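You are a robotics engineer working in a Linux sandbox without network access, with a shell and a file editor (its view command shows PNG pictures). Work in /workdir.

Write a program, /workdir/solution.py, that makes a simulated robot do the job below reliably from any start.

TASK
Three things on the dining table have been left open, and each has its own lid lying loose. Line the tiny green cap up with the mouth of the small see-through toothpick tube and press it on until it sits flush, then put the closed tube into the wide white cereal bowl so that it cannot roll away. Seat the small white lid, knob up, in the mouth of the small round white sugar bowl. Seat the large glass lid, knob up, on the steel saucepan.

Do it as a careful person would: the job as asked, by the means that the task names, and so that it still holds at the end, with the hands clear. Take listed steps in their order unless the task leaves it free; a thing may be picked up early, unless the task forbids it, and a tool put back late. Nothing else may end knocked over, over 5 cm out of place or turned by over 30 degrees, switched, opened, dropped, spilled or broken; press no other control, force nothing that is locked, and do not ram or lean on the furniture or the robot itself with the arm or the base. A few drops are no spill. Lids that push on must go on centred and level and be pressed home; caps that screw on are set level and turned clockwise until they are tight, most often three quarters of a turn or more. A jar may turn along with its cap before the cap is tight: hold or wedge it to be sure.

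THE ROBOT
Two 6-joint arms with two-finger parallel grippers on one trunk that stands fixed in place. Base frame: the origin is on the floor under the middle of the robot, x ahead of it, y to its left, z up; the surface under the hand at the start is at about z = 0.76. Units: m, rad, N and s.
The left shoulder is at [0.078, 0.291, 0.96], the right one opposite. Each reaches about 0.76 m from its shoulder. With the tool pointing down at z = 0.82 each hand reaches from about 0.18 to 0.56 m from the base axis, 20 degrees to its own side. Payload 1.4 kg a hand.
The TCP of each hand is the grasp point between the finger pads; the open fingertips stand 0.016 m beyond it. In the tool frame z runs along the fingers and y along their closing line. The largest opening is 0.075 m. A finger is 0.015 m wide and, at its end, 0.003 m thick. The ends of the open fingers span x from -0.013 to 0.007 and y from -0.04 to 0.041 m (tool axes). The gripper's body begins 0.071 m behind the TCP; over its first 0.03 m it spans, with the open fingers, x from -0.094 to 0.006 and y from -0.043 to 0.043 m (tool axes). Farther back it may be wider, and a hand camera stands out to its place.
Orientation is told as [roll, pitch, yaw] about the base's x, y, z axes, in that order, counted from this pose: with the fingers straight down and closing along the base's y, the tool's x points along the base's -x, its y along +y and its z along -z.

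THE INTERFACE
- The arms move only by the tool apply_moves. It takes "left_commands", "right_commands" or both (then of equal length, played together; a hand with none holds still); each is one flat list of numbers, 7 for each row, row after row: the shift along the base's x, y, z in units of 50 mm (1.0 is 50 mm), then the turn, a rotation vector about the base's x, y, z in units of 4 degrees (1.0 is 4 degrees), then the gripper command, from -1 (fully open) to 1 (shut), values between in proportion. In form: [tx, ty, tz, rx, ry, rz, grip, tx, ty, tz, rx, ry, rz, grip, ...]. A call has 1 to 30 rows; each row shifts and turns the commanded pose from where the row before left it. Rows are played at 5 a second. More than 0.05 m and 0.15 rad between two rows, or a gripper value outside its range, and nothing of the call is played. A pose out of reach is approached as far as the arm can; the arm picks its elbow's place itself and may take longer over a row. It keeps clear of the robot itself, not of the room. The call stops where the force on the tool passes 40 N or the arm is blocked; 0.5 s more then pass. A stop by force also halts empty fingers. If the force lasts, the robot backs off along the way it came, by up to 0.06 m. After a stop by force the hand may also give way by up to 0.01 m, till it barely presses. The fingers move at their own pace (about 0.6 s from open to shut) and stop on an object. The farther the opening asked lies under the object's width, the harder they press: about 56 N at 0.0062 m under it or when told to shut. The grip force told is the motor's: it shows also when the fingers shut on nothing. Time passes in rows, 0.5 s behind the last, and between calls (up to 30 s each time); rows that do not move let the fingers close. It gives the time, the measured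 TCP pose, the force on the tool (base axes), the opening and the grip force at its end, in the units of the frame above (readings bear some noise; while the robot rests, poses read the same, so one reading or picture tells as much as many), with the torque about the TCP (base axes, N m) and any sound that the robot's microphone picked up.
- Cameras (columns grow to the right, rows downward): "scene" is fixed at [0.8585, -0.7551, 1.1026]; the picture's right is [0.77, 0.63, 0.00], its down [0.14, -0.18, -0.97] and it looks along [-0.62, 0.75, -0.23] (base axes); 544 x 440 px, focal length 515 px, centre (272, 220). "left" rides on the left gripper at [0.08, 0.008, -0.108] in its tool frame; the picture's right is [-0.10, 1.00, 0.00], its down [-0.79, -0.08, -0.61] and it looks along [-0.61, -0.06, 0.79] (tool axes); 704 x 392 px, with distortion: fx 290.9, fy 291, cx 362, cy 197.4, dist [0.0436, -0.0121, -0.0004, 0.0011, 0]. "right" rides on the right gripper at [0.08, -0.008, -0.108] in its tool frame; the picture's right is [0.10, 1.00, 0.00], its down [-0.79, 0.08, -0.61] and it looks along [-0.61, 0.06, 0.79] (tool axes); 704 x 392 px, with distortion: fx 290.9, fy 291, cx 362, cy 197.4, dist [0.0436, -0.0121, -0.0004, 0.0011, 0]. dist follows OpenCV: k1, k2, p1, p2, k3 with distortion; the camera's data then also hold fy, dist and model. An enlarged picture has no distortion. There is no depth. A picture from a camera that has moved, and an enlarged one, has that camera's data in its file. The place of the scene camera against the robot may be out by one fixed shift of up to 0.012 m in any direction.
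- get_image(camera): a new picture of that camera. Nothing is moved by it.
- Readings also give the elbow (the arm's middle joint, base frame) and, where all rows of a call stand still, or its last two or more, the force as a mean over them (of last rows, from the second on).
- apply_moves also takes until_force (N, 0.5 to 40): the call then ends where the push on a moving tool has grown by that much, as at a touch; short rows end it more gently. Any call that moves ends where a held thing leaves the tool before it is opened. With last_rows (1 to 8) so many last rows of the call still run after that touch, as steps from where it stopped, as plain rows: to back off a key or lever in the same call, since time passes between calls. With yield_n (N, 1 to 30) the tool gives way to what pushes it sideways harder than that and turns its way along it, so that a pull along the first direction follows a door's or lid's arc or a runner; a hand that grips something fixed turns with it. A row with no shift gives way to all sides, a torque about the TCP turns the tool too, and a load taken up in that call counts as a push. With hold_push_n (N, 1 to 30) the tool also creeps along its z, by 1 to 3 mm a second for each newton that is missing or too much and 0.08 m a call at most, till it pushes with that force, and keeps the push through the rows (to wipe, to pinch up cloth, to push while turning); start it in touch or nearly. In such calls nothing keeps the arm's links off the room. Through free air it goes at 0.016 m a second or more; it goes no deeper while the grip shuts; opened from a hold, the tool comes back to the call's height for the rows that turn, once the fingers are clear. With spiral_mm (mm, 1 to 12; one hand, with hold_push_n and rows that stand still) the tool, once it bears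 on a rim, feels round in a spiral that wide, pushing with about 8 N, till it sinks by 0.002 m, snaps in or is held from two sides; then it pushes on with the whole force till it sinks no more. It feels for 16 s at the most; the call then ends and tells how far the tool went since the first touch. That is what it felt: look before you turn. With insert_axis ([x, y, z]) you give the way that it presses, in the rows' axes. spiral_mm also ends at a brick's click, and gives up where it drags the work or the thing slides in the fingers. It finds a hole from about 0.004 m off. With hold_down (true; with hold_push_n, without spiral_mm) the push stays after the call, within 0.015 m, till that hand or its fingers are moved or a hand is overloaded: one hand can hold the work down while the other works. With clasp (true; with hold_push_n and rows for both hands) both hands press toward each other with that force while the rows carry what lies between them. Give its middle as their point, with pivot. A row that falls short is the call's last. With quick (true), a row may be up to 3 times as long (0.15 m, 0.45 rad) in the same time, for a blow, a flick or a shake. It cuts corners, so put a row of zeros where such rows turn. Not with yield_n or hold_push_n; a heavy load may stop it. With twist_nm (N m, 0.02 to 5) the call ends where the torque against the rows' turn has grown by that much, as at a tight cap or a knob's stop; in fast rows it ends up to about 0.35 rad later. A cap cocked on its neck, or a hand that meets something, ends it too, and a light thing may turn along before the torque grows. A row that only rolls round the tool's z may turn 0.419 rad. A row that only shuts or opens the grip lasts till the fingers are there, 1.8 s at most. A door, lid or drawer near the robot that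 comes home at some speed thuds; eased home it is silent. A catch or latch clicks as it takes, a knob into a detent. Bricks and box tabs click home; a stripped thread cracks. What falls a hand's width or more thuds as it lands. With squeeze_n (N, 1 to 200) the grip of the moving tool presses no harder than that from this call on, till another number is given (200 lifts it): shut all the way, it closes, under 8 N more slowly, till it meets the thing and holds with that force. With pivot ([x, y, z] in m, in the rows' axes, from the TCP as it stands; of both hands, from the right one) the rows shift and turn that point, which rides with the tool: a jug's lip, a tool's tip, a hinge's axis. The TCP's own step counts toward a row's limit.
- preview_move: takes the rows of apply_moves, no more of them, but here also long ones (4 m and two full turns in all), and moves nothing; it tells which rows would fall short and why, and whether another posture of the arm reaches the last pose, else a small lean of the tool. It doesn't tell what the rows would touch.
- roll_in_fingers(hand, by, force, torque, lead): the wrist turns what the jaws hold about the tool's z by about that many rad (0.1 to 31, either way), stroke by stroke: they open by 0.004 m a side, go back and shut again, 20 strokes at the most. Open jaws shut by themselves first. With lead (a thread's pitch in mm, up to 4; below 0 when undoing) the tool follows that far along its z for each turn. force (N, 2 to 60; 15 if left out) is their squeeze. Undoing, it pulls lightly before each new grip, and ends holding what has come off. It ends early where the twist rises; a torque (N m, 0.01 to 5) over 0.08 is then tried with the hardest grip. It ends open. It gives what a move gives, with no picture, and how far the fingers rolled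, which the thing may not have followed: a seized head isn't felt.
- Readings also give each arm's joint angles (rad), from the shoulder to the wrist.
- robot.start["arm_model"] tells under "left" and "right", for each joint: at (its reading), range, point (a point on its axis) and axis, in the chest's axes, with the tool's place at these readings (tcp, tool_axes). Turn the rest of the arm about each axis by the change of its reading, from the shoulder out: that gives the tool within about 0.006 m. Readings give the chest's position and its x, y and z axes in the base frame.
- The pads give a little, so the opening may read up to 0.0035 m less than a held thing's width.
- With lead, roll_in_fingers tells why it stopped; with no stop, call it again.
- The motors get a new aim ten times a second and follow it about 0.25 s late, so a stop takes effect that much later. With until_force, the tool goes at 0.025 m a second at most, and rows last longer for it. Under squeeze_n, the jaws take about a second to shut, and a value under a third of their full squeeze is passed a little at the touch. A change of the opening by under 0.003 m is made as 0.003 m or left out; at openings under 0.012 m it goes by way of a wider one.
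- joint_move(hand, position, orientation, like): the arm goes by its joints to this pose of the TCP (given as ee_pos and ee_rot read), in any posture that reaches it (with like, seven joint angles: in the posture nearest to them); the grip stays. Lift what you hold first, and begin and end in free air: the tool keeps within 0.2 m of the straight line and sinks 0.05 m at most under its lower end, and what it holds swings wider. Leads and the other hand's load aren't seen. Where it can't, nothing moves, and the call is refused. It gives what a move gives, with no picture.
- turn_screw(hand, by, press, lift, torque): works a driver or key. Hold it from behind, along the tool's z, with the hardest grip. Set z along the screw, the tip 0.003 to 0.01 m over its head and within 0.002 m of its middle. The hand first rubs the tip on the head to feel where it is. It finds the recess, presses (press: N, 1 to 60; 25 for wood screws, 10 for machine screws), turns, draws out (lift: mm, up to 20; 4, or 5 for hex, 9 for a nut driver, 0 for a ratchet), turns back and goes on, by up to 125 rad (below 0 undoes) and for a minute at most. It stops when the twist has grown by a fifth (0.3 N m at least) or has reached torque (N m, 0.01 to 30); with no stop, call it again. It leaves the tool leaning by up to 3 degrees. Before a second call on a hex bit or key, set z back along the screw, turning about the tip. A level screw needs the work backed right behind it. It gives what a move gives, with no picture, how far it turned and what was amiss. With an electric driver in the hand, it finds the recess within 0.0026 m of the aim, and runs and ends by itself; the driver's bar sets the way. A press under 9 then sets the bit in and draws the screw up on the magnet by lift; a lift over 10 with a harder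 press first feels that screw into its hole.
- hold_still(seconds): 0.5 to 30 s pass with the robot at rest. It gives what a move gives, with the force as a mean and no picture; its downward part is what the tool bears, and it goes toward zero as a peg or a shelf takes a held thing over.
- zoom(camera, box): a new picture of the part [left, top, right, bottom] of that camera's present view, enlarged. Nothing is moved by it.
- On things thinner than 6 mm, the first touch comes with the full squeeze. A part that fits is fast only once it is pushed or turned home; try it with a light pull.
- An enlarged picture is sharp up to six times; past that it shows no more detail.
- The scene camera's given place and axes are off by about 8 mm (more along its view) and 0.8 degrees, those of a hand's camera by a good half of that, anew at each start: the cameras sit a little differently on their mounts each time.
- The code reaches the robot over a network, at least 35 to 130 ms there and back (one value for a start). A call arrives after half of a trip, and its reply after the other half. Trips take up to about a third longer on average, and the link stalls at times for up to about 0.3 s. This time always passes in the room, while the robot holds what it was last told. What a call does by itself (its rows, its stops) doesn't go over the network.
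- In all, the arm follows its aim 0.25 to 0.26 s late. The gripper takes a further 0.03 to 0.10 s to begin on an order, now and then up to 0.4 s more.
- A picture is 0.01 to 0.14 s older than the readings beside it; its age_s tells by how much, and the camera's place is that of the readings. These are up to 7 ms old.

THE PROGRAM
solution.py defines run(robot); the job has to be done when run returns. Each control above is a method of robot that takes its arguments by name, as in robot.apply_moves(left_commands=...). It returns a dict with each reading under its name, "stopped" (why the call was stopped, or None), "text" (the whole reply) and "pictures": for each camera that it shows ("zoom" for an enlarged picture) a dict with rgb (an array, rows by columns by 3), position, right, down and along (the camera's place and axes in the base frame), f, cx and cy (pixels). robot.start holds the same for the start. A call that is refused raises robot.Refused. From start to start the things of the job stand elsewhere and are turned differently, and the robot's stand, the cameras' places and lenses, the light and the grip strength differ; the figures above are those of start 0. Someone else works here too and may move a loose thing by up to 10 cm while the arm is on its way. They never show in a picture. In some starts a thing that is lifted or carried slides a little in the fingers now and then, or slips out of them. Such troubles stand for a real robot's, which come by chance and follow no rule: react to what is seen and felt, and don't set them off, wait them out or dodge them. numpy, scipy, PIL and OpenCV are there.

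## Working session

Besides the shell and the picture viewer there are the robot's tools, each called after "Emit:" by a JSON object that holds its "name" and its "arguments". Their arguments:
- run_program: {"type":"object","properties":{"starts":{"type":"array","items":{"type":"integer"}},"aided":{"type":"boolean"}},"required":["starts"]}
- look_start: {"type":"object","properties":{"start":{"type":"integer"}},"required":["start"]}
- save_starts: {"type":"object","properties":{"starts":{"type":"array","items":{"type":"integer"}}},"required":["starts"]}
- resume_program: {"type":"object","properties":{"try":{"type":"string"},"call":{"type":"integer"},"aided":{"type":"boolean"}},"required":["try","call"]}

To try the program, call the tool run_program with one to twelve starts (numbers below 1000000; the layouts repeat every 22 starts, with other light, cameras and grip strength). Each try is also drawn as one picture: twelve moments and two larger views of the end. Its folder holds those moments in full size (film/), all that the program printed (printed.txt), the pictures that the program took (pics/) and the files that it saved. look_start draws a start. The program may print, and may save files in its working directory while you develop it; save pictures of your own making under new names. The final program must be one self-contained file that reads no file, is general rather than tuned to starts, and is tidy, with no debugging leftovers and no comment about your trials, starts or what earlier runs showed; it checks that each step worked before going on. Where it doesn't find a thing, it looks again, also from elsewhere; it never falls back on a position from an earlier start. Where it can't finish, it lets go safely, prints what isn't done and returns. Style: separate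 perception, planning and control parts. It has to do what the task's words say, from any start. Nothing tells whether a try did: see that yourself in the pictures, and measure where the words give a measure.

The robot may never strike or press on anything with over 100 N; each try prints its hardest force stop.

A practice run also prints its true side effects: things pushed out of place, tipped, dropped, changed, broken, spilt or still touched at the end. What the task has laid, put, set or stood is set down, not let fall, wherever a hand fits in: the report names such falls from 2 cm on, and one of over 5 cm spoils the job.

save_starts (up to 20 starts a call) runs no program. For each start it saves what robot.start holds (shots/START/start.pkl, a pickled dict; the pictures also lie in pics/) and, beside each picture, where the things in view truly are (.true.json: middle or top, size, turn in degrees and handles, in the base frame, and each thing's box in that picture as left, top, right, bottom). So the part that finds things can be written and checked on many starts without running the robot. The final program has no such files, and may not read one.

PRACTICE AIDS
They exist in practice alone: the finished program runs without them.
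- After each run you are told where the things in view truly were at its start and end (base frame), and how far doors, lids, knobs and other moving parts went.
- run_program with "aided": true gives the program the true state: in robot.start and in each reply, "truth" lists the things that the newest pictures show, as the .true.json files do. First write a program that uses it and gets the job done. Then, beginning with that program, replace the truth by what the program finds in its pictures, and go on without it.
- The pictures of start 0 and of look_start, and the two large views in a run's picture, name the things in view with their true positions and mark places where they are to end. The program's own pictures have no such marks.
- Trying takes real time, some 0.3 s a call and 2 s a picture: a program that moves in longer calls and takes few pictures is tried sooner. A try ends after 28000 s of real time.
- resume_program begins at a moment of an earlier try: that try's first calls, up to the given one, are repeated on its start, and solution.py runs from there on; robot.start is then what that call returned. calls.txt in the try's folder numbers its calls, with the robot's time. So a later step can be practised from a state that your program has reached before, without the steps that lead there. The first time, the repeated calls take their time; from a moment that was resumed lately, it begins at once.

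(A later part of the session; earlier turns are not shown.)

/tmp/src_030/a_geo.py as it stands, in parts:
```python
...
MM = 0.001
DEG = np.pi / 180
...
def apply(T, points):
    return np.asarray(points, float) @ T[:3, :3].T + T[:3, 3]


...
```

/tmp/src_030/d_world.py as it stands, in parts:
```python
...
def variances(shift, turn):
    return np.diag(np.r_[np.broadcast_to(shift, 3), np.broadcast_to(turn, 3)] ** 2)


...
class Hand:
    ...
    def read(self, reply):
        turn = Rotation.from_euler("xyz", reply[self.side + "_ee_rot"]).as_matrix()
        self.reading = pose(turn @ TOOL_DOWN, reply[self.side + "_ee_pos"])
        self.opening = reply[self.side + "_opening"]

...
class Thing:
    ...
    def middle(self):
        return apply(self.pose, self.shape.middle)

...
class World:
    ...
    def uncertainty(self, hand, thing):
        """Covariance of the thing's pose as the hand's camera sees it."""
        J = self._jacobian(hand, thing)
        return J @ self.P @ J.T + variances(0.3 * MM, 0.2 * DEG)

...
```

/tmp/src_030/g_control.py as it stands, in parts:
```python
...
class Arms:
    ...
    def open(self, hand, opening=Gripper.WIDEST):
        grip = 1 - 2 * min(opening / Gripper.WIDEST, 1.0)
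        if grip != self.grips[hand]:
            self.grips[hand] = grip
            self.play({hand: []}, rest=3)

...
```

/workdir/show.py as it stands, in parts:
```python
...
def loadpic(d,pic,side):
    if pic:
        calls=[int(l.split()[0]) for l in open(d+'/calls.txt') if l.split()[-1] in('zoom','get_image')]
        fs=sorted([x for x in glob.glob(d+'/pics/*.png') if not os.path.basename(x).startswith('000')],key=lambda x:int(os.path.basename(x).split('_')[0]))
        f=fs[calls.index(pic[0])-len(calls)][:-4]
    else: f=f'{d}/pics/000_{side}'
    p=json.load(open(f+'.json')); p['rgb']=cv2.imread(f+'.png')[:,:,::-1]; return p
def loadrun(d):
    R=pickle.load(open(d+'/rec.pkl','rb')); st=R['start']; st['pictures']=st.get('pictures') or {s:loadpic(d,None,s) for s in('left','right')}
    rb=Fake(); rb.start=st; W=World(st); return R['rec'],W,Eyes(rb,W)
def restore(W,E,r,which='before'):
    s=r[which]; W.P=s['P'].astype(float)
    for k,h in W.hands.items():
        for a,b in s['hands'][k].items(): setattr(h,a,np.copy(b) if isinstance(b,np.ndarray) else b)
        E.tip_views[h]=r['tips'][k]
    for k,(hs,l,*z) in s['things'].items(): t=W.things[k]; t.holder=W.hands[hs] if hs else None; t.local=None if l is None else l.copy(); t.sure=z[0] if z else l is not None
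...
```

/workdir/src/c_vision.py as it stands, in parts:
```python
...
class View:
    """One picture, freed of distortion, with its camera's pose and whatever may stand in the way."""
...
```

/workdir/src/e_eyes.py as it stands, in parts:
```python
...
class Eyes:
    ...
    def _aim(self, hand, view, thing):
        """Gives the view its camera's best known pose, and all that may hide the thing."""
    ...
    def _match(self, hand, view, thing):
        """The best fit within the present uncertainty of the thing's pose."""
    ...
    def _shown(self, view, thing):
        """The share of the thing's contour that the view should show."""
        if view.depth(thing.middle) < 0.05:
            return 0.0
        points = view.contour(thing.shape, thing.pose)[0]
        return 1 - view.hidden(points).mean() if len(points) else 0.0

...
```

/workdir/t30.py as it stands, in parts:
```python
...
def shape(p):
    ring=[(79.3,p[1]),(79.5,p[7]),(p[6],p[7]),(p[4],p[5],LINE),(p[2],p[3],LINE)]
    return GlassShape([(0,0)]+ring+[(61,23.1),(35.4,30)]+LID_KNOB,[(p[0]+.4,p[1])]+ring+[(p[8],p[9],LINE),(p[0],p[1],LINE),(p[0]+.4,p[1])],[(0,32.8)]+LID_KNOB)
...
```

```bash
cd /workdir; cat src/h_job.py
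```

```text
# ---------------------------------------------------------------------------------------------------------------------
# The job: skills that join perception, planning and control, and the steps made of them
# ---------------------------------------------------------------------------------------------------------------------

class Missing(Trouble):
    """A thing wasn't found from any of the lookouts."""


def need(result, otherwise):
    """Passes on a result, or raises Trouble if there is none."""
    if result is None or result is False:
        raise Trouble(otherwise)
    return result


class Skills:
    """Finding, taking, carrying and setting down things."""

    def __init__(self, robot):
        self.world = World(robot.start)
        self.eyes, self.planner, self.arms = Eyes(robot, self.world), Planner(self.world), Arms(robot, self.world)
        self.hands, self.things = list(self.world.hands.values()), self.world.things

    def free_hands(self):
        return [hand for hand in self.hands if not self.world.held_by(hand)]

    def go(self, hand, goal):
        held = self.world.held_by(hand)
        self.arms.follow(hand, self.planner.route(hand, goal), 0.7 if held else 1.0)
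        for thing in held:
            self.world.loosen(thing, 0.2)

    def travel(self, hand, goal):
        """Takes a hand to a tool pose, once the other is out of its way."""
        other = self.world.other(hand)
        aside = self.planner.out_of_way(other, goal)
        if aside is not None:
            self.go(other, aside)
        self.go(hand, goal)

    def locate(self, *things):
        """Looks from one place after another until all these things are found. Returns whether they were."""
        for thing in things:
            if not thing.sure and thing.last_seen is not None and self.free_hands():
                self.look_at(thing, 0.26, *things)
        for hand, lookout in self.planner.lookouts():
            if all(thing.sure for thing in things):
                break
            if hand in self.free_hands():
                self.arms.open(hand)
                self.travel(hand, lookout)
                self.eyes.glance(hand, *things)
        return all(thing.sure for thing in things)

    def require(self, *things):
        if not self.locate(*things):
            raise Missing("can't find the " + " or the ".join(thing.name for thing in things if not thing.sure))

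    def look_at(self, thing, distance, *wanted):
        """Has the nearest free hand look where a thing was last seen. Returns that hand, or None if none can."""
        for hand in sorted(self.free_hands(), key=lambda hand: np.linalg.norm(hand.pose[:3, 3] - thing.last_seen)):
            viewpoint = self.planner.viewpoint(hand, thing.last_seen, distance, thing.shape.size + 0.02)
            if viewpoint is not None:
                self.arms.open(hand)
                self.travel(hand, viewpoint)
                self.eyes.glance(hand, *wanted)
                return hand

    def catch_up(self):
        """Looks for the things that have left their places, as they may now stand in the way."""
        for thing in self.things.values():
            if thing.strayed:
                self.look_at(thing, 0.3)
                thing.strayed = False

    def confirm(self, hand, *things):
        """Makes sure from close by that the things are where they are believed to be."""
        seen = self.eyes.inspect(hand, *things)
        if not all(seen):
            seen = self.eyes.inspect(hand, *things)
        for thing, there in zip(things, seen):
            if not there and not thing.holder:
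                thing.sure = False
        need(all(seen), "the " + things[np.argmin(seen)].name + " isn't where it was")

    def watch(self, hand, *things):
        """Confirms those of the things that are in sight. Returns whether all were."""
        shown = [thing for thing in things if self.eyes.in_sight(hand, thing)]
        if shown:
            self.confirm(hand, *shown)
        return len(shown) == len(things)

    def close_in(self, hand, thing, local, near):
        """Brings an open hand from close by round a thing, watching it all the way, and grips it."""
        grip, width = GRIPS[thing.name], width_of(thing, local)

        def goal():
            return tool_for(thing.pose, local, near)

        self.arms.open(hand, width + SPREAD)
        for distance in (0.03, 0.012):
            self.arms.follow(hand, [ahead(goal(), -distance)], 0.5)
            self.watch(hand, thing)
        self.arms.settle(hand, goal(), 1.5 * MM, 3)
        self.watch(hand, thing)
        self.arms.settle(hand, goal(), 1.2 * MM, 4)
        leeway = grip.leeway * min(1 + 0.5 * self.planner.wariness(near), 2)
        if np.linalg.norm(difference(goal(), hand.pose)[:3]) > leeway:
            raise Trouble(f"the fingers didn't get round the {thing.name}")
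        off = apply(inverse(hand.pose) @ thing.pose, UP * grip.station) - apply(local, UP * grip.station)
        self.arms.shut(hand, grip.squeeze)
        if abs(hand.opening - width) > 4 * MM:
            self.arms.open(hand, width + SPREAD)
            self.world.loosen(thing)
            raise Trouble(f"the grip on the {thing.name} missed")
        self.world.place(thing, hand.pose @ shifted(local, off * [1, 0, 1]), np.array([1.5, 0.4, 1.5]) * MM,
                         np.array([1, 2, 1]) * DEG, hand)

    def pick(self, thing, hands, target=lambda: None, holds=None):
        """Takes a thing up with one of the hands, in such a way that it can be set down at `target`."""
        for _ in range(4):
            self.catch_up()
            self.require(thing)
            grasp = self.planner.grasp(thing, hands, target(), holds)
            if not grasp:
                self.world.lose(thing)
                raise Trouble(f"no way to grip the {thing.name}")
            hand = grasp.hand
            self.arms.open(hand)
            self.travel(hand, approach(grasp.pose))
            self.eyes.glance(hand)
            strays = any(other.strayed for other in self.things.values())
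            if not all(self.eyes.inspect(hand, thing)):
                thing.sure = False
                self.planner.note_mishap()
                self.eyes.glance(hand, thing)
            elif self.planner.still_good(grasp, thing, thing.pose) and not strays:
                break
        else:
            raise Trouble(f"the {thing.name} can't be made out from close by")
        self.close_in(hand, thing, grasp.local, grasp.pose)
        back = 0.02 if thing.small else 0.0
        off_plate = shifted(hand.pose, [max(PLATE[:, 0].max() + 0.02 + thing.shape.radius - thing.middle[0], 0), 0, 0])
        lift = [raised(ahead(off_plate, -back / 2), 0.012), raised(ahead(off_plate, -back), 0.028)]
        self.arms.follow(hand, lift, 0.35)
        self.world.jolt(hand)
        self.eyes.inspect(hand, thing)

    def let_go(self, hand, opening, shift, turn):
        """Opens a hand; what it held then stands about there, with these standard errors."""
        self.world.jolt(hand)
        for thing in self.world.held_by(hand):
            self.world.place(thing, thing.pose, shift, turn)
            thing.last_seen = thing.middle
        self.arms.open(hand, opening)

    def lower(self, hand, goal, most=0.015):
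        """Lowers a held thing onto what bears it at the tool pose `goal`, or at the `most` that much lower, and takes
        the strain off the arm. Returns whether the thing was borne."""
        def height():
            return hand.pose[2, 3] - goal[2, 3]

        for step in np.arange(9 * MM, -most - MM, -4 * MM):
            if step < height() - 2 * MM or step < 0:
                self.arms.push(hand, [raised(goal, step)])
            borne = step < 0 and height() > step + 4 * MM
            if borne:
                break
        self.arms.relax(hand, 2 * MM)
        return bool(borne)

    def put_down(self, hand, use=None):
        """Sets what a hand holds down on the table, where it can be taken again for a later use."""
        thing = self.world.held_by(hand)[0]
        goal = need(self.planner.resting_place(thing, use or Use(self.hands)), f"no free place for the {thing.name}")
        self.travel(hand, raised(goal, 0.025))
        self.eyes.glance(hand)
        self.arms.settle(hand, raised(goal, 12 * MM), 2.5 * MM, 3, slack=3 * MM)
        self.lower(hand, goal)
        self.let_go(hand, hand.opening + SPREAD, 3 * MM, 4 * DEG)
        self.arms.follow(hand, [ahead(hand.pose, -0.05)], 0.5)
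        thing.sure = False

    def make_room(self, hemmed):
        """Pushes a thing that is hemmed in, or a loose part next to it, a little way aside with the shut fingers."""
        push = self.planner.way_out(hemmed, self.free_hands())
        if not push:
            self.world.lose(hemmed)
            raise Trouble(f"there is no getting at the {hemmed.name}")
        hand, thing, planned, run_up = push.hand, push.thing, push.thing.middle, unit(push.shift) * RUN_UP
        self.arms.open(hand, 0)
        self.travel(hand, approach(push.start))
        self.eyes.glance(hand)
        self.watch(hand, thing)
        need(thing.sure and bool(level_distance(thing.middle, planned) < 0.015), f"the {thing.name} has moved")
        start = shifted(push.start, thing.middle - planned)
        end = shifted(start, push.shift)
        self.arms.follow(hand, [ahead(start, -0.025), start], 0.4)
        self.world.rest(thing, shifted(thing.pose, push.shift), 10 * MM)
        thing.sure, thing.last_seen = False, thing.middle
        self.arms.follow(hand, [shifted(end, run_up)], 0.12)
        self.arms.follow(hand, [end, ahead(end, -0.025), approach(end)], 0.4)
        self.require(thing, hemmed)

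    def fetch(self, thing, hands, target=lambda: None):
        """Picks a thing up for its use. One that is hemmed in is first freed, and one that lies wrong is laid anew."""
        def can_grip(hands, holds=None):
            return self.planner.grasp(thing, hands, None if holds else target(), holds)

        self.require(thing)
        if not can_grip(hands):
            for hand in self.hands:
                if self.world.held_by(hand) and not can_grip(hands, all_holds(thing)):
                    self.put_down(hand, Use([hand]))
            if not can_grip(self.free_hands(), all_holds(thing)):
                self.make_room(thing)
            if not can_grip(hands):
                use = Use(hands, target())
                bed = self.planner.better_bed(thing, self.free_hands(), use)
                self.pick(thing, self.free_hands(), lambda: bed, all_holds(thing))
                self.put_down(thing.holder, use)
        self.pick(thing, hands, target)

    def park(self):
        for hand in self.free_hands():
            if np.linalg.norm(difference(self.planner.parking(hand), hand.pose)[:3]) > 0.05:
                self.go(hand, self.planner.parking(hand))


class Capping:
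    """Puts the cap on the tube, with one in each hand."""

    def __init__(self, skills):
        self.skills, self.world = skills, skills.world
        self.eyes, self.planner, self.arms = skills.eyes, skills.planner, skills.arms
        self.tube, self.cap, self.closed = (skills.things[name] for name in ("tube", "cap", "closed tube"))

    def watch(self):
        """Looks at tube and cap from both hands. Returns whether each was seen from the hand that holds the other."""
        pairs = ((self.tube, self.cap), (self.cap, self.tube))
        return [self.eyes.inspect(own.holder, own, other)[1] for own, other in pairs]

    def mouth(self):
        """The tube's mouth, with z along the tube and x across the fingers of the cap's hand, away from its camera."""
        z = self.tube.axis
        x = unit(np.cross(self.cap.holder.pose[:3, 1], z))
        return pose(np.column_stack([x, np.cross(z, x), z]), apply(self.tube.pose, UP * self.tube.shape.height))

    def offer(self, x, z, tilt=CAP_TILT):
        """The tool pose that has the cap's rim at x, z (mm) from the mouth, with its far side tilted up."""
        place = self.mouth() @ pose(rotation([0, -tilt, 0]), np.array([x, 0, z]) * MM)
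        return tool_for(place, self.cap.local, self.cap.holder.pose)

    def rim(self):
        """Where the middle of the cap's rim is (mm) from the mouth."""
        return apply(inverse(self.mouth()), self.cap.pose[:3, 3]) / MM

    def fetch_both(self):
        """Takes cap and tube, one in each hand. Freeing the one may mean putting the other down again."""
        for _ in range(4):
            self.skills.require(self.tube, self.cap)
            hand = self.planner.pair_hands(self.tube, self.cap)
            if not self.cap.holder:
                self.skills.fetch(self.cap, [self.world.other(hand)])
            elif not self.tube.holder:
                self.skills.fetch(self.tube, [hand])
        need(bool(self.tube.holder and self.cap.holder), "cap and tube can't both be taken")

    def make_out(self):
        """Gets one hand's load into the other's view, moving the cap from side to side if fingers hide it."""
        hand, across = self.cap.holder, self.tube.holder.pose[:3, 1]
        for shift in (0.01, -0.02, 0.01):
            if any(self.watch()):
                return
            self.arms.follow(hand, [shifted(hand.pose, across * shift)], 0.4)
            for own in self.skills.hands:
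                self.world.jolt(own)
        need(any(self.watch()), "cap and tube can't be made out together")

    def line_up(self):
        """Brings the cap, tilted, just before the mouth."""
        tube, cap, hand = self.tube, self.cap, self.cap.holder
        poses = self.planner.meeting(tube, cap)
        if poses is None:
            self.skills.put_down(hand)
            self.skills.put_down(tube.holder)
            raise Trouble("the hands can't bring cap and tube together as they hold them")
        self.skills.travel(tube.holder, poses[0])
        self.skills.go(hand, poses[1])
        for z in (25, 13):
            self.make_out()
            self.arms.follow(hand, [self.offer(-4.5, z)], 0.4)
        for z in (8, 7, 6, 6, 6):
            seen = self.watch()
            if any(seen) and np.all(np.abs(self.rim() - [-4.5, 0, 6]) < [1.5, 1.2, 3]):
                return
            self.arms.settle(hand, self.offer(-4.5, z), MM, 2)
        need(any(seen), "cap and tube can't be made out together")

    def look_again(self):
        """Where the cap's rim is after a touch, which may have shifted cap and tube in the fingers."""
        for thing in (self.tube, self.cap):
            self.world.loosen(thing, 0.15)
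        self.watch()
        return self.rim()

    def withdraw(self, why):
        self.arms.follow(self.cap.holder, [shifted(self.cap.holder.pose, self.tube.axis * 0.04)], 0.25)
        raise Trouble(why)

    def hook(self):
        """Hooks the cap's low side over the neck, so that its rim rides on the mouth."""
        hand = self.cap.holder
        for _ in range(3):
            self.arms.push(hand, [self.offer(-4.5, -1.5), self.offer(1.5, -2.5)], 0.06)
            if np.all(np.abs(self.look_again() - [-1, 0, -0.5]) < [2.2, 1.8, 2.5]):
                return
            self.arms.follow(hand, [shifted(hand.pose, self.tube.axis * 8 * MM), self.offer(-4.5, 9)], 0.2)
            self.watch()
            self.arms.settle(hand, self.offer(-4.5, 6), MM, 3)
        self.withdraw("the cap won't catch on the neck")

    def slide_on(self):
        """Rights the hooked cap and slides it down the neck. The soft arms take up the excess."""
        hand = self.cap.holder
        stages = ((2, -3, 2 / 3), (2, -4, 1 / 3), (2, -6, 0), (1.5, -17, 0))
        self.arms.push(hand, [self.offer(x, z, tilt * CAP_TILT) for x, z, tilt in stages], 0.15)
        for _ in range(2):
            rim = self.look_again()
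            if self.arms.snapped or np.linalg.norm(rim[:2]) < 6 and rim[2] < -9:
                return
            if np.linalg.norm(rim[:2]) > 4 or rim[2] > -3:
                break
            self.arms.push(hand, [self.offer(0, -17, 0)])
        self.withdraw("the cap didn't go over the neck")

    def press_home(self):
        """Presses the cap until it snaps. The cap's hand keeps the closed tube and looks whether the cap sits flush."""
        tube, cap, closed = self.tube, self.cap, self.closed
        hand, other, local = cap.holder, tube.holder, tube.local
        for forces in ((12, 15, 18, 21), (18,)):
            self.arms.press_together(hand, other, cap.middle, -tube.axis, forces)
            if not self.arms.snapped:
                self.withdraw("the cap won't go home")
            pressing, place = other.pose, ahead(cap.pose, -CAP_HOME)
            self.world.forget(tube)
            self.world.forget(cap)
            self.world.place(closed, place, MM, 2 * DEG, hand)
            self.arms.open(other, other.opening + SPREAD)
            self.arms.follow(other, [ahead(pressing, -0.02), raised(ahead(pressing, -0.06), 0.01)], 0.4)
            gap = self.eyes.cap_gap(hand, closed)
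            if gap is None or gap < 1.2 * MM or len(forces) == 1:
                return
            self.world.place(cap, ahead(closed.pose, CAP_HOME), MM, 2 * DEG, hand)
            self.world.place(tube, ahead(closed.pose, -gap), MM, 2 * DEG, hand)
            self.world.forget(closed)
            self.skills.close_in(other, tube, local, pressing)

    def __call__(self):
        if not self.arms.snapped:
            self.world.forget(self.closed)
            self.fetch_both()
            self.line_up()
            self.hook()
            self.slide_on()
        if self.tube.holder and self.cap.holder:
            self.press_home()


class Job:
    PATIENCE = 8

    def __init__(self, robot):
        self.skills = skills = Skills(robot)
        self.world, self.things = skills.world, skills.things
        self.eyes, self.planner, self.arms = skills.eyes, skills.planner, skills.arms

    def survey(self):
        for hand, view in self.eyes.wide.items():
            self.eyes.calibrate(hand, view)
            self.eyes.review(hand, view)
        self.arms.take_charge()
        self.skills.locate(*(thing for thing in self.things.values() if thing.name != "closed tube"))

    def stow_tube(self, tube, bowl):
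        """Caps the tube and lays it in the cereal bowl."""
        skills = self.skills
        Capping(skills)()
        skills.require(tube, bowl)
        if self.in_bowl(tube, bowl):
            return
        nearest = self.planner.nearest_hand(bowl)
        if tube.holder and self.planner.bedding(tube.holder, tube.local, tube, bowl) is None:
            skills.put_down(tube.holder, Use([nearest]))
        if not tube.holder:
            skills.fetch(tube, [nearest])
        hand = tube.holder

        def bedding():
            return need(self.planner.bedding(hand, tube.local, tube, bowl), "the hand can't reach into the cereal bowl")

        planned = bedding()
        skills.travel(hand, raised(planned, 0.075))
        self.eyes.glance(hand)
        self.eyes.inspect(hand, tube)
        skills.watch(hand, bowl)
        goal = bedding()
        need(bool(np.linalg.norm(difference(goal, planned)[:3]) < 0.04), "the cereal bowl has moved")
        self.arms.follow(hand, [raised(goal, 0.06), raised(goal, 0.03), raised(goal, 0.012)], 0.5)
        self.arms.settle(hand, raised(goal, 10 * MM), 2.5 * MM, 2, slack=3 * MM)
        skills.lower(hand, goal, 3 * MM)
        skills.let_go(hand, 0.036, 8 * MM, 10 * DEG)
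        self.arms.follow(hand, [raised(ahead(hand.pose, -0.008), 0.008), raised(ahead(hand.pose, -0.015), 0.085)], 0.4)
        self.world.lose(tube)
        skills.require(tube)
        need(self.in_bowl(tube, bowl), "the tube isn't in the cereal bowl")

    @staticmethod
    def in_bowl(tube, bowl):
        return tube.sure and not tube.holder and level_distance(tube.middle, bowl.middle) < 0.6 * bowl.shape.radius

    @staticmethod
    def seated(lid, vessel, leeway=1.0):
        if lid.holder or not lid.sure or not vessel.known:
            return False
        off = lid.pose[:3, 3] - ahead(vessel.pose, SEATS[lid.name])[:3, 3]
        return bool(np.linalg.norm(off[:2]) < 7 * MM * leeway and abs(off[2]) < 0.015
                    and angle_between(lid.axis, vessel.axis) < leeway * (2.3 * MM / lid.shape.radius + 0.4 * DEG))

    def seat_lid(self, lid, vessel):
        """Seats a lid, knob up, on its vessel."""
        skills = self.skills
        skills.require(lid, vessel)
        if self.seated(lid, vessel):
            return

        def seat():
            return along_axis(vessel.pose[:3, 3] + UP * SEATS[lid.name])

        if not lid.holder:
            skills.fetch(lid, skills.free_hands(), seat)
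        hand = lid.holder
        skills.require(vessel)
        way = self.planner.easiest(hand, lid, seat(), lid.local)
        if not np.isfinite(way.merit):
            skills.put_down(hand, Use(skills.hands, seat()))
            raise Trouble(f"the {vessel.name} is out of reach with the {lid.name} held so")

        def goal(height):
            """The tool pose over the seat; a little short of it, as a hand that bears down slides the way it leans."""
            short = way.pose[:3, 2] * [1, 1, 0] * 4.5 * MM
            return shifted(tool_for(seat(), lid.local, way.pose), UP * height - short)

        skills.travel(hand, goal(0.035))
        self.eyes.glance(hand)
        confirmed = skills.watch(hand, lid, vessel)
        need(self.planner.still_good(way, lid, seat()), f"things have moved at the {vessel.name}")
        self.arms.follow(hand, [goal(0.025)], 0.5)
        for height in (0.018, 0.013):
            if confirmed:
                self.eyes.inspect(hand, lid, vessel)
            else:
                confirmed = skills.watch(hand, lid, vessel)
            self.arms.settle(hand, goal(height), tries=1)
        self.arms.settle(hand, goal(0.013), 1.5 * MM, 3, slack=4 * MM)
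        if not skills.lower(hand, goal(0)):
            self.arms.follow(hand, [goal(0.035)], 0.4)
            vessel.sure = False
            raise Trouble(f"nothing bears the {lid.name}")
        skills.let_go(hand, hand.opening + SPREAD, 4 * MM, 4 * DEG)
        self.arms.follow(hand, [raised(ahead(hand.pose, -0.02), 0.003), raised(ahead(hand.pose, -0.05), 0.035)], 0.4)
        skills.confirm(skills.look_at(lid, 0.2 + lid.shape.radius) or hand, lid)
        need(self.seated(lid, vessel), f"the {lid.name} doesn't sit right")

    def attempt(self, step, *things):
        """Tries a step until it works, and leaves the hands empty. Returns whether it worked."""
        patience = self.PATIENCE
        while patience > 0:
            try:
                step(*things)
                return True
            except Trouble as trouble:
                print(f"Trouble: {trouble}")
                self.planner.note_mishap()
                patience -= 4 if isinstance(trouble, Missing) else 1
        self.empty_hands()
        return False

    def empty_hands(self):
        for hand in self.skills.hands * 3:
            if self.world.held_by(hand):
                with contextlib.suppress(Trouble):
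                    self.skills.put_down(hand)

    def look_over(self):
        """Takes the hands clear and has them look at the table once more."""
        self.skills.park()
        for hand in self.skills.hands:
            self.eyes.glance(hand)

    def holds(self, thing, vessel):
        """Whether a finished step still looks right from afar."""
        return self.in_bowl(thing, vessel) if thing.small else self.seated(thing, vessel, 2.0)

    def run(self):
        things, done = self.things, set()
        steps = [(self.stow_tube, things["closed tube"], things["cereal bowl"]),
                 (self.seat_lid, things["sugar lid"], things["sugar bowl"]),
                 (self.seat_lid, things["glass lid"], things["saucepan"])]
        with contextlib.suppress(Trouble):
            self.survey()
        for _ in range(2):
            for step, thing, vessel in steps:
                if thing not in done and self.attempt(step, thing, vessel):
                    done.add(thing)
            clear = self.attempt(self.look_over)
            done = {thing for _, thing, vessel in steps if thing in done and self.holds(thing, vessel)}
            if len(done) == len(steps):
                break
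        missing = ["the cap isn't pressed on"] * (not self.arms.snapped) + ["the hands aren't clear"] * (not clear)
        missing += [f"the {thing.name} isn't in its place at the {vessel.name}"
                    for _, thing, vessel in steps if thing not in done]
        print("Not done: " + "; ".join(missing) if missing else "All done.")


def run(robot):
    Job(robot).run()
```

```bash
cd /workdir; cat src/d_world.py; cat t47.py; cat t49.py
```

```text
# ---------------------------------------------------------------------------------------------------------------------
# Perception: one Kalman filter for where the hands, their cameras and the things truly are
# ---------------------------------------------------------------------------------------------------------------------

def variances(shift, turn):
    return np.diag(np.r_[np.broadcast_to(shift, 3), np.broadcast_to(turn, 3)] ** 2)


def surprise(expected, found, covariance):
    """By how many standard errors a found pose lies off the expected one; a turn about the own axis doesn't count."""
    error = pose_twist(inverse(expected) @ found)[:5]
    return np.sqrt(error @ np.linalg.solve(covariance[:5, :5], error))


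class Hand:
    """A hand's readings and what is known of their errors: joint offsets, passing play, and the camera's mount."""

    def __init__(self, side, start, index):
        self.side, self.sign = side, 1 if side == "left" else -1
        self.kinematics = Kinematics(start["arm_model"][side], np.array(start["chest position"]))
        self.offsets, self.play = np.zeros(6), np.zeros(6)
        self.offset_index, self.play_index, self.mount_index = (slice(index + k, index + k + 6) for k in (0, 6, 12))
        self.read(start)
        self.given_mount = inverse(self.reading) @ camera_pose(start["pictures"][side])
        self.mount = self.given_mount.copy()

    def read(self, reply):
        turn = Rotation.from_euler("xyz", reply[self.side + "_ee_rot"]).as_matrix()
        self.reading = pose(turn @ TOOL_DOWN, reply[self.side + "_ee_pos"])
        self.opening = reply[self.side + "_opening"]

    def true_pose(self, reading):
        q = self.kinematics.joints(reading)[0]
        bent = self.kinematics.chain(q + self.offsets)[0] @ inverse(self.kinematics.chain(q)[0])
        return advanced(bent @ reading, self.play)

    def reading_for(self, goal):
        reading = goal
        for _ in range(3):
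            reading = advanced(reading, difference(goal, self.true_pose(reading)))
        return reading

    @property
    def pose(self):
        return self.true_pose(self.reading)

    @property
    def camera(self):
        return self.pose @ self.mount

    def margin(self, poses):
        """Joint margins (rad) at true tool poses, one or a stack, with the offsets allowed for."""
        return self.kinematics.margin(poses, self.offsets)


class Thing:
    """A thing of the job. Its pose is kept in the base frame, or in the tool frame while a hand holds it. A thing that
    is no longer `sure` keeps its last pose, as an obstacle, until it is found again; one that has `strayed` was missed
    at its place and hasn't been looked for since."""

    def __init__(self, name, index):
        self.name, self.kind, self.index = name, KINDS[name], slice(index, index + 6)
        self.shape, self.small = self.kind.shape, self.kind.colour is not None
        self.holder = self.local = self.last_seen = None
        self.sure = self.strayed = False

    @property
    def known(self):
        return self.local is not None

    @property
    def pose(self):
        return self.holder.pose @ self.local if self.holder else self.local

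    @property
    def middle(self):
        return apply(self.pose, self.shape.middle)

    @property
    def axis(self):
        return self.pose[:3, 2]


class World:
    PLAY = variances(1.5 * MM, 0.25 * DEG)

    def __init__(self, start):
        self.hands = {side: Hand(side, start, 18 * k) for k, side in enumerate(("left", "right"))}
        self.things = {name: Thing(name, 36 + 6 * k) for k, name in enumerate(KINDS)}
        self.P = np.eye(36 + 6 * len(self.things))
        for hand in self.hands.values():
            self._reset(hand.offset_index, np.diag(np.array([0.7, 1.4, 1.4, 2.8, 0.9, 2.2]) * DEG) ** 2)
            self._reset(hand.play_index, self.PLAY)
            self._reset(hand.mount_index, variances(3.5 * MM, 0.4 * DEG))

    def other(self, hand):
        return next(other for other in self.hands.values() if other is not hand)

    def held_by(self, hand):
        return [thing for thing in self.things.values() if thing.holder is hand]

    def _reset(self, index, covariance):
        self.P[index, :] = self.P[:, index] = 0
        self.P[index, index] = covariance

    def note_readings(self, reply):
        """Takes new readings; the farther a hand has moved, the less is known of its play."""
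        for hand in self.hands.values():
            before = hand.reading
            hand.read(reply)
            step = difference(hand.reading, before)
            way = np.linalg.norm(step[:3]) + 0.15 * np.linalg.norm(step[3:])
            if way > 0.6 * MM:
                kept = 0.93 * np.exp(-way / 0.15)
                hand.play *= kept
                self.P[hand.play_index, :] *= kept
                self.P[:, hand.play_index] *= kept
                self.P[hand.play_index, hand.play_index] += (1 - kept ** 2) * self.PLAY
                self.P[hand.offset_index, hand.offset_index] += np.eye(6) * (0.12 * DEG) ** 2 * way

    def spread(self, thing, T, shift, turn, axes=np.eye(3)):
        """The covariance, in the thing's own frame, of errors about its middle that are given along `axes`."""
        A = adjoint(inverse(T) @ pose(axes, apply(T, thing.shape.middle)))
        return A @ variances(shift, turn) @ A.T

    def place(self, thing, T, shift, turn, holder=None):
        """Puts a thing at the base pose T, with these standard errors along the base's axes (the tool's, if held)."""
        thing.holder, thing.local, thing.sure = holder, inverse(holder.pose) @ T if holder else T, True
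        self._reset(thing.index, self.spread(thing, T, shift, turn, holder.pose[:3, :3] if holder else np.eye(3)))

    @staticmethod
    def aloft(thing, T):
        """Whether a thing at the pose T would rest on something other than the table."""
        return bool(apply(T, thing.shape.middle)[2] - thing.shape.resting_height(T[:3, :3]) > TABLE + 3 * MM)

    def rest(self, thing, T, shift):
        """Puts a thing on the table, where its height and lean are known, or less surely on a vessel's floor."""
        height, lean = (2.5 * MM, 6 * DEG) if self.aloft(thing, T) else (0.4 * MM, 0.2 * DEG)
        self.place(thing, T, [shift, shift, height], [lean, lean, 10 * DEG])

    def vessel_under(self, point):
        vessels = [self.things[name] for name in VESSELS if self.things[name].known]
        return next((one for one in vessels if level_distance(point, one.middle) < 0.7 * one.shape.radius), None)

    def covered(self, vessel):
        """Whether a lid lies on the vessel."""
        lids = [self.things[name] for name in SEATS]
        return any(lid.known and not lid.holder and self.vessel_under(lid.middle) is vessel for lid in lids)

    def floor_under(self, point):
        """The level on which a small thing would lie under a point."""
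        return TABLE + VESSEL_FLOOR * bool(self.vessel_under(point))

    @contextlib.contextmanager
    def supposing(self, thing, shift):
        """Has a standing thing shifted for the time being."""
        before, thing.local = thing.local, shifted(thing.local, shift)
        yield
        thing.local = before

    def forget(self, thing):
        thing.holder, thing.local, thing.sure = None, None, False

    def lose(self, thing):
        """Forgets a thing that has fallen or may have been mistaken, but for the place under it. A lid is taken to have
        caught on the vessel under it."""
        under = thing.middle * [1, 1, 0]
        self.forget(thing)
        vessel, thing.last_seen = self.vessel_under(under), under + UP * (self.floor_under(under) + 0.011)
        if vessel and not thing.small:
            on_rim = along_axis(under + UP * (TABLE + vessel.shape.height - 4 * MM))
            self.place(thing, on_rim, np.array([8, 8, 3]) * MM, 7 * DEG)
            thing.sure, thing.last_seen = False, thing.middle

    def loosen(self, thing, amount=1.0):
        """Allows for a slide between the fingers, or for a nudge where the thing lies."""
        if thing.holder:
            shift, turn, axes = [4, 0.2, 4], [1.5, 8, 1.5], thing.holder.pose[:3, :3]
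        elif self.aloft(thing, thing.pose):
            shift, turn, axes = [6, 6, 2], [3.5, 3.5, 8], np.eye(3)
        else:
            shift, turn, axes = [6, 6, 0], [0, 0, 8], np.eye(3)
        slack = self.spread(thing, thing.pose, np.array(shift) * MM, np.array(turn) * DEG, axes)
        self.P[thing.index, thing.index] += amount ** 2 * slack

    def jolt(self, hand):
        """Allows for the arm's bending under a change of load, which its readings don't show."""
        self.P[hand.play_index, hand.play_index] += variances(2.5 * MM, 0.6 * DEG)

    def _hand_jacobian(self, hand):
        J = np.zeros((6, len(self.P)))
        J[:, hand.offset_index] = hand.kinematics.chain(hand.kinematics.joints(hand.reading)[0] + hand.offsets)[1]
        J[:, hand.play_index] = adjoint(pose(np.eye(3), hand.pose[:3, 3]))
        return J

    def tilt_error(self, hand):
        """The standard error (rad) of how the hand leans."""
        J = self._hand_jacobian(hand)[3:5]
        return np.sqrt(np.trace(J @ self.P @ J.T))

    def _jacobian(self, hand, thing):
        """How the state moves the thing, in its own frame, against the hand's camera."""
        J = -self._hand_jacobian(hand)
        J[:, hand.mount_index] = -adjoint(hand.camera)
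        if thing.holder:
            J += self._hand_jacobian(thing.holder)
        J = adjoint(inverse(thing.pose)) @ J
        J[:, thing.index] = np.eye(6)
        return J

    def uncertainty(self, hand, thing):
        """Covariance of the thing's pose as the hand's camera sees it."""
        J = self._jacobian(hand, thing)
        return J @ self.P @ J.T + variances(0.3 * MM, 0.2 * DEG)

    def _correct(self, change):
        for hand in self.hands.values():
            hand.offsets += change[hand.offset_index]
            hand.play += change[hand.play_index]
            hand.mount = hand.mount @ twist_pose(change[hand.mount_index])
        for thing in self.things.values():
            if thing.known:
                thing.local = thing.local @ twist_pose(change[thing.index])

    def observe(self, hand, thing, view, fit):
        """Takes in a contour fit, allowing for the errors of the thing's model."""
        seen = inverse(view.pose) @ fit.pose
        distance = view.depth(apply(fit.pose, thing.shape.middle))
        floor = self.spread(thing, fit.pose, [0.15 * MM, 0.15 * MM, 0.012 * distance], 0.4 * DEG, view.pose[:3, :3])
        temper = np.linalg.inv(np.eye(6) + fit.information @ floor)
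        information, pull = temper @ fit.information, temper @ fit.pull
        total = np.zeros(len(self.P))
        for _ in range(3):
            J = self._jacobian(hand, thing)
            target = inverse(thing.pose) @ hand.camera @ seen
            error = np.r_[target[:3, 3], rotvec(turn_onto(UP, target[:3, 2]))]
            gain = self.P @ J.T @ np.linalg.inv(np.eye(6) + information @ J @ self.P @ J.T)
            change = gain @ (information @ (error + J @ total) + pull) - total
            self._correct(change)
            total += change
        self.P -= gain @ information @ J @ self.P
        self.P = (self.P + self.P.T) / 2
        thing.sure, thing.strayed, thing.last_seen = True, False, thing.middle

    def observe_tips(self, hand, view, pixels):
        """Takes in where the ends of the open fingers show, which ties the camera to the tool."""
        tips, pixels = Gripper.tips(hand.opening), np.ravel(pixels)

        def projected(twist):
            local = apply(inverse(hand.mount @ twist_pose(twist)), tips)
            return (local[:, :2] / local[:, 2:] * view.f + view.centre).ravel()

        total = np.zeros(len(self.P))
        for _ in range(3):
            J, expected = np.zeros((4, len(self.P))), projected(np.zeros(6))
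            J[:, hand.mount_index] = np.array([projected(1e-5 * e) - expected for e in np.eye(6)]).T / 1e-5
            weight = np.linalg.inv(J @ self.P @ J.T + 0.6 ** 2 * np.eye(4))
            error = pixels - expected + J @ total
            if not total.any() and error @ weight @ error > 25:
                return False
            change = self.P @ J.T @ weight @ error - total
            self._correct(change)
            total += change
        self.P -= self.P @ J.T @ weight @ J @ self.P
        return True


# held lids: old and new tracking on the recorded looks
exec(open('/workdir/show.py').read().split("if __name__")[0])
from multiprocessing import Pool
fits=[]; _o=World.observe
def obs(s,h,t,v,f): fits.append(f); return _o(s,h,t,v,f)
World.observe=obs
def one(d):
    rec,W,E=loadrun(d); out=[]
    for i,r in enumerate(rec):
        if r['kind']!='track' or r['thing'] not in SEATS or not r['before']['things'][r['thing']][0]: continue
        if r['ok'] and r['fit'][1]>0.68: continue
        v=View(loadpic(d,r['pic'],r['side'])); h=W.hands[r['side']]; th=W.things[r['thing']]; restore(W,E,r); fits.clear()
        ok=E.track(h,v,th); a=r['after']['things'][r['thing']][1]
        dq=(fits[0].quality if ok else 0)-(r['fit'][1] if r['ok'] else 0)
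        out.append((os.path.basename(d),i,r['thing'],r['ok'],ok,round(fits[0].quality,2) if ok else 0,round(dq,2),round(np.linalg.norm(apply(a,th.shape.middle)-apply(th.local,th.shape.middle))*1000,1),round(np.degrees(angle_between(a[:3,2],th.local[:3,2])),1)))
    return out
res=sum(Pool(os.cpu_count()).map(one,['/workdir/runs/030_start221','/workdir/runs/030_start212']),[])
print(len(res))
for x in res:
    if x[3]!=x[4] or not x[4] or abs(x[6])>0.02 or x[7]>0.6 or x[8]>0.6: print(*x)
# looks across between the hands, in each line-up
import glob,re,pickle,sys,os
for d in sorted(sum((glob.glob(f'/workdir/runs/{r}_*') for r in sys.argv[1:]),[])):
    rec=pickle.load(open(d+'/rec.pkl','rb'))['rec']; s=''; bad=0
    for i,r in enumerate(rec):
        th=r['before']['things']
        if r['kind']=='track' and r['thing'] in('cap','tube') and th['cap'][0] and th['tube'][0] and th[r['thing']][0]!=r['side']:
            q=int(r['fit'][1]*100) if r['fit'] else 0
            s+=f" {r['thing'][0] if r['ok'] else '-'+r['thing'][0]}{q}"; bad+=not r['ok']
    if bad>1 or any(int(x[1:])<60 for x in s.split()[:2] if x[0]!='-'): print(os.path.basename(d)[1:].replace('_start',':'),s[:150])
```

```bash
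cd /workdir; cat show.py | head -60; cat exp/lim.py; cat exp/hooks.py | head -80
```

```text
# show.py rundir idx... : overlays of recorded looks (after state red, prediction green)
exec(open('/workdir/lib.py').read())
class Fake: pass
def loadpic(d,pic,side):
    if pic:
        calls=[int(l.split()[0]) for l in open(d+'/calls.txt') if l.split()[-1] in('zoom','get_image')]
        fs=sorted([x for x in glob.glob(d+'/pics/*.png') if not os.path.basename(x).startswith('000')],key=lambda x:int(os.path.basename(x).split('_')[0]))
        f=fs[calls.index(pic[0])-len(calls)][:-4]
    else: f=f'{d}/pics/000_{side}'
    p=json.load(open(f+'.json')); p['rgb']=cv2.imread(f+'.png')[:,:,::-1]; return p
def loadrun(d):
    R=pickle.load(open(d+'/rec.pkl','rb')); st=R['start']; st['pictures']=st.get('pictures') or {s:loadpic(d,None,s) for s in('left','right')}
    rb=Fake(); rb.start=st; W=World(st); return R['rec'],W,Eyes(rb,W)
def restore(W,E,r,which='before'):
    s=r[which]; W.P=s['P'].astype(float)
    for k,h in W.hands.items():
        for a,b in s['hands'][k].items(): setattr(h,a,np.copy(b) if isinstance(b,np.ndarray) else b)
        E.tip_views[h]=r['tips'][k]
    for k,(hs,l,*z) in s['things'].items(): t=W.things[k]; t.holder=W.hands[hs] if hs else None; t.local=None if l is None else l.copy(); t.sure=z[0] if z else l is not None
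def rundir(a): return a if os.path.isdir(a) else sorted(glob.glob(f'/workdir/runs/*{a}*'))[-1]
if __name__=='__main__' and sys.argv[0].endswith('show.py'):
    d=rundir(sys.argv[1]); rec,W,E=loadrun(d); ims=[]; sc=1
    for a in sys.argv[2:]:
        if a.startswith('s='): sc=float(a[2:]); continue
        r=rec[int(a.rstrip('n'))]; v=View(loadpic(d,r['pic'],r['side'])); h=W.hands[r['side']]; th=W.things[r['thing']]
        restore(W,E,r); pred=inverse(h.camera)@th.pose if th.known else None
        restore(W,E,r,'after'); E._aim(h,v,th)
        im=draw(v,[],1,f"#{a} {r['side']} {r['thing']} {r['ok']} q{r['fit'][1] if r['fit'] else 0:.2f}")
        if not a.endswith('n'):
          for T,col in ((pred,(0,200,0)),(r['fit'][0] if r['fit'] else None,(0,0,255))):
            if T is not None:
                P,_=v.contour(th.shape,v.pose@T)
                if len(P): dots(im,v.project(P[~v.hidden(P)]),1,col)
        ims.append(im)
    mont(ims,2 if sc>0.7 else 3,sc=sc)
LIMIT,TROUBLES=900,9


import pickle, time, os, traceback, copy
np.set_printoptions(precision=4,suppress=True,linewidth=220)
_LOG=open('log.txt','w'); _REC=[]; _ST={'calls':0,'clock':0,'truth':{},'pic':None,'depth':0,'npic':0}; _STATES={}
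def log(*a): print(f"[{_ST['calls']:3d} {_ST['clock']:5.1f}]",*a,file=_LOG,flush=True)
TN={'sugar bowl lid':'sugar lid','sugar bowl':'sugar bowl','toothpick tube':'tube','cereal bowl':'cereal bowl','saucepan lid':'glass lid','saucepan':'saucepan'}
def truthd(tr):
    return {('cap' if t['name']=='lid' and t['size'][0]<0.03 else TN.get(t['name'])):t for t in tr}
def mm(v): return np.round(np.asarray(v)*1000,1)
def deg(v): return np.round(np.degrees(v),1)
class Spy:
    def __init__(s,r):
        s.r=r; s.start=r.start; s.Refused=r.Refused
        if r.start.get('truth'): _ST['truth'].update(truthd(r.start['truth']))
    def __getattr__(s,name):
        f=getattr(s.r,name)
        def g(**k):
            try: r=f(**k)
            except s.Refused as e:
                log('   REFUSED',name,str(e)[:300]); raise
            if _ST['clock']>globals().get('LIMIT',560) or _ST.get('troubles',0)>globals().get('TROUBLES',4): log('DEV LIMIT'); print('dev limit'); raise SystemExit
            _ST['calls']+=1; _ST['clock']=r.get('clock',_ST['clock'])
            if r.get('truth'): _ST['truth'].update(truthd(r['truth']))
            if r.get('pictures') and name in('zoom','get_image'): _ST['pic']=(_ST['calls'],list(r['pictures'])[0]); _ST['npic']+=1
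            if name not in('zoom','get_image'):
                ex=[l for l in r['text'].split('\n') if not l.startswith(('left_','right_','clock','chest','truth','left joints allow','right joints allow'))]
                o={a:b for a,b in k.items() if not a.endswith('commands')}
                sides=[a[:-9] for a in k if a.endswith('commands')]
                log('   mv' if name=='apply_moves' else '   '+name,*[f"{d[0]}{len(k[d+'_commands'])//7} {mm(r[d+'_ee_pos']).round().astype(int)} F{np.round(r.get(d+'_mean force',r[d+'_ft_force']),0).astype(int)} o{r[d+'_opening']*1000:.1f}" for d in sides if d+'_ee_pos' in r],o or '',r.get('stopped') or '',[l[:400] for l in ex if l.strip() and l!=r.get('stopped')] or '')
            return r
        return g
def _state(W):
    return dict(P=W.P.astype(np.float32).copy(),hands={k:dict(offsets=h.offsets.copy(),play=h.play.copy(),mount=h.mount.copy(),reading=h.reading.copy(),opening=h.opening) for k,h in W.hands.items()},
      things={k:(t.holder.side if t.holder else None,None if t.local is None else t.local.copy(),t.sure,t.last_seen) for k,t in W.things.items()})
_fits=[]; _fc=fit_contour
def fit_contour(*a,**k):
    r=_fc(*a,**k)
    if r: _fits.append(r)
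    return r
_vi=View.__init__
def _vinit(s,p): _vi(s,p); s.pic=_ST['pic']
View.__init__=_vinit
def _err(thing):
    tr=_ST['truth'].get(thing.name)
    return f" err {mm(thing.middle-np.array(tr['centre'])+([0,0.083,0] if thing.name=='saucepan' else 0))}" if tr else ''
def _wrap(name):
    f=getattr(Eyes,name)
    def g(s,hand,view,thing,*a,**k):
        arg=thing; thing=getattr(arg,'thing',arg)
        before=_state(s.world); _fits.clear(); p0=thing.pose if thing.known else None; c0=hand.camera; t=time.process_time()
        res=f(s,hand,view,arg,*a,**k); ok=bool(res) or name=='_accept'
        fs=[arg.fit] if name=='_accept' else [res.fit] if name=='propose' and res else sorted(_fits,key=lambda f:-f.quality)
        if name=='track' and not ok and not fs: return res
        d=''
        if ok and p0 is not None and name=='track':
            a0=inverse(c0)@p0; a1=inverse(hand.camera)@thing.pose
            d=f"in {mm(apply(a1,thing.shape.middle)-apply(a0,thing.shape.middle))} {deg(angle_between(a0[:3,2],a1[:3,2]))}"
        if ok and name!='propose': d+=f" at {mm(thing.middle).round().astype(int)}"+(f" ax {np.round(thing.axis,2)}" if thing.small or thing.holder or thing.axis[2]<0.9998 else '')+_err(thing)
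        if ok and name=='propose': d+=f" at {mm(apply(res.resting,thing.shape.middle)).round().astype(int)}"
        log(f"#{len(_REC)} {name} {hand.side[0]} {thing.name} {'OK' if ok else 'MISS'} f{view.f[0]:.0f} q{np.round([x.quality for x in fs[:2]],2)} c{fs[0].coverage if fs else 0:.2f} {d}"+(f" {time.process_time()-t:.1f}s" if time.process_time()-t>1 else ''))
        _REC.append(dict(kind=name,side=hand.side,pic=view.pic,thing=thing.name,ok=ok,before=before,after=_state(s.world),args=(a,k),truth=copy.deepcopy(_ST['truth']),tips={h.side:n for h,n in s.tip_views.items()},
            fit=(inverse(view.pose)@fs[0].pose,fs[0].quality) if fs else None))
        return res
    setattr(Eyes,name,g)
for _n in ('track','_accept','propose'): _wrap(_n)
def _short(a):
    if isinstance(a,Thing): return a.name
    if isinstance(a,Hand): return a.side
    if isinstance(a,Grasp): return f"Grasp({a.hand.side} lean {np.degrees(np.arctan2(-a.local[0,2],-a.local[2,2])):.0f} {_short(a.pose)} m{a.merit:.2f})"
    if isinstance(a,np.ndarray) and a.shape==(4,4): return f"T{mm(a[:3,3]).round().astype(int)}z{np.round(a[:3,2],2)}"
    if isinstance(a,np.ndarray) and a.ndim==1: return str(np.round(a,3))
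    if isinstance(a,(list,tuple)) or isinstance(a,np.ndarray): return '['+','.join(_short(x) for x in list(a)[:4])+']'
    if isinstance(a,float): return f'{a:.4f}'
    return '' if callable(a) else str(a)[:40]
def _trace(cls,name,result=False,save=False):
    f=getattr(cls,name)
    def g(s,*a,**k):
        if save: _save(name)
        if not result: log('>>',name,*map(_short,a))
```

```bash
cd /workdir; cat > t50.py <<'EOF'
exec(open('/workdir/show.py').read().split("if __name__")[0])
fits=[]; _o=World.observe
def obs(s,h,t,v,f): fits.append(f); return _o(s,h,t,v,f)
World.observe=obs
d='/workdir/runs/033_start238'
rec,W,E=loadrun(d)
for i,r in enumerate(rec[:140]):
    th=r['before']['things']
    if r['kind']=='track' and r['thing'] in('cap','tube') and th['cap'][0] and th['tube'][0] and th[r['thing']][0]!=r['side']:
        v=View(loadpic(d,r['pic'],r['side'])); h=W.hands[r['side']]; t=W.things[r['thing']]; restore(W,E,r); fits.clear()
        E._aim(h,v,t); m0=t.middle.copy()
        C=W.uncertainty(h,t); s0=np.sqrt(np.diag(C))[:3]*1000
        W.P[h.play_index,h.play_index]+=variances(10*MM,1*DEG)
        f=E._match(h,v,t)
        print(i,r['side'],r['thing'],r['ok'],round(r['fit'][1],2) if r['fit'] else None,'sig',s0.round(1),'shown',round(E._shown(v,t),2),'wide:',None if not f else (round(f.quality,2),round(f.coverage,2),((apply(f.pose,t.shape.middle)-m0)*1000).round(1)))
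EOF
python3 t50.py
```

```text
91 right cap False 0.43 sig [5.  3.7 4.5] shown 0.65 wide: (np.float64(0.56), np.float64(0.37), array([15.4, 32.4, -2. ]))
93 left tube False 0.24 sig [3.8 5.5 4.2] shown 0.77 wide: None
95 right cap True 0.56 sig [6.  5.2 5.6] shown 0.67 wide: (np.float64(0.63), np.float64(0.42), array([15.9, 18.1, -4.2]))
97 left tube False 0.23 sig [2.  1.6 3.2] shown 0.7 wide: None
99 right cap False 0.38 sig [1.9 1.7 2.8] shown 0.46 wide: None
101 left tube False 0.22 sig [2.1 1.9 3.2] shown 0.82 wide: (np.float64(0.79), np.float64(0.33), array([ -2. , -34. ,  -2.5]))
103 right cap True 0.79 sig [4.2 4.1 4.5] shown 0.31 wide: (np.float64(0.69), np.float64(0.33), array([ 2.9,  9.6, -0.9]))
105 left tube False 0.24 sig [1.9 2.  2.9] shown 0.82 wide: (np.float64(0.74), np.float64(0.37), array([  4. , -29.3,  -4. ]))
107 right cap True 0.74 sig [1.8 1.7 2.6] shown 0.32 wide: (np.float64(0.68), np.float64(0.34), array([ 0.2, -0.2,  0.2]))
109 left tube False 0.29 sig [3.1 3.6 3.7] shown 0.75 wide: (np.float64(0.79), np.float64(0.46), array([ -1. , -25.6,  -1.7]))
111 right cap True 0.61 sig [3.3 2.5 3.4] shown 0.39 wide: (np.float64(0.87), np.float64(0.44), array([ 2.8, 27.5,  0.9]))
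113 left tube False 0.28 sig [1.5 1.7 2.6] shown 0.82 wide: (np.float64(0.72), np.float64(0.46), array([  4.1, -26.5,  -2.6]))
115 right cap True 0.59 sig [1.7 1.5 2.3] shown 0.3 wide: (np.float64(0.61), np.float64(0.32), array([ 0.3,  3.5, -0.4]))
117 left tube False 0.24 sig [1.2 1.3 2.1] shown 0.56 wide: (np.float64(0.78), np.float64(0.46), array([  0.1, -25.2,  -0.5]))
120 left tube False 0.43 sig [1.5 1.5 2.2] shown 0.48 wide: (np.float64(0.76), np.float64(0.52), array([  0.1, -23.4,  -0.7]))
122 right cap True 0.59 sig [1.7 1.6 2.1] shown 0.38 wide: (np.float64(0.78), np.float64(0.38), array([-0. , 20.5,  0.8]))
124 left tube False 0.28 sig [1.1 1.1 1.8] shown 0.71 wide: (np.float64(0.76), np.float64(0.5), array([  0.6, -24.6,  -1.1]))
127 left tube False 0.35 sig [1.8 1.8 2.2] shown 0.49 wide: (np.float64(0.83), np.float64(0.42), array([ -0.6, -25.4,  -1.4]))
130 left tube False 0.33 sig [2.3 2.3 2.7] shown 0.28 wide: None
132 right cap True 0.6 sig [3.5 3.1 3.2] shown 0.56 wide: (np.float64(0.81), np.float64(0.42), array([ 4.3, 25.3, -1.6]))
134 left tube False 0.26 sig [1.7 1.8 2.5] shown 0.82 wide: (np.float64(0.6), np.float64(0.38), array([ -9.5, -27.9,  -1.3]))
136 right cap True 0.7 sig [1.9 1.6 2.2] shown 0.43 wide: (np.float64(0.67), np.float64(0.49), array([ 1.2,  2.5, -1. ]))
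138 left tube False 0.17 sig [1.3 1.3 2. ] shown 0.82 wide: (np.float64(0.63), np.float64(0.43), array([ -9.3, -25.4,  -0.4]))
```

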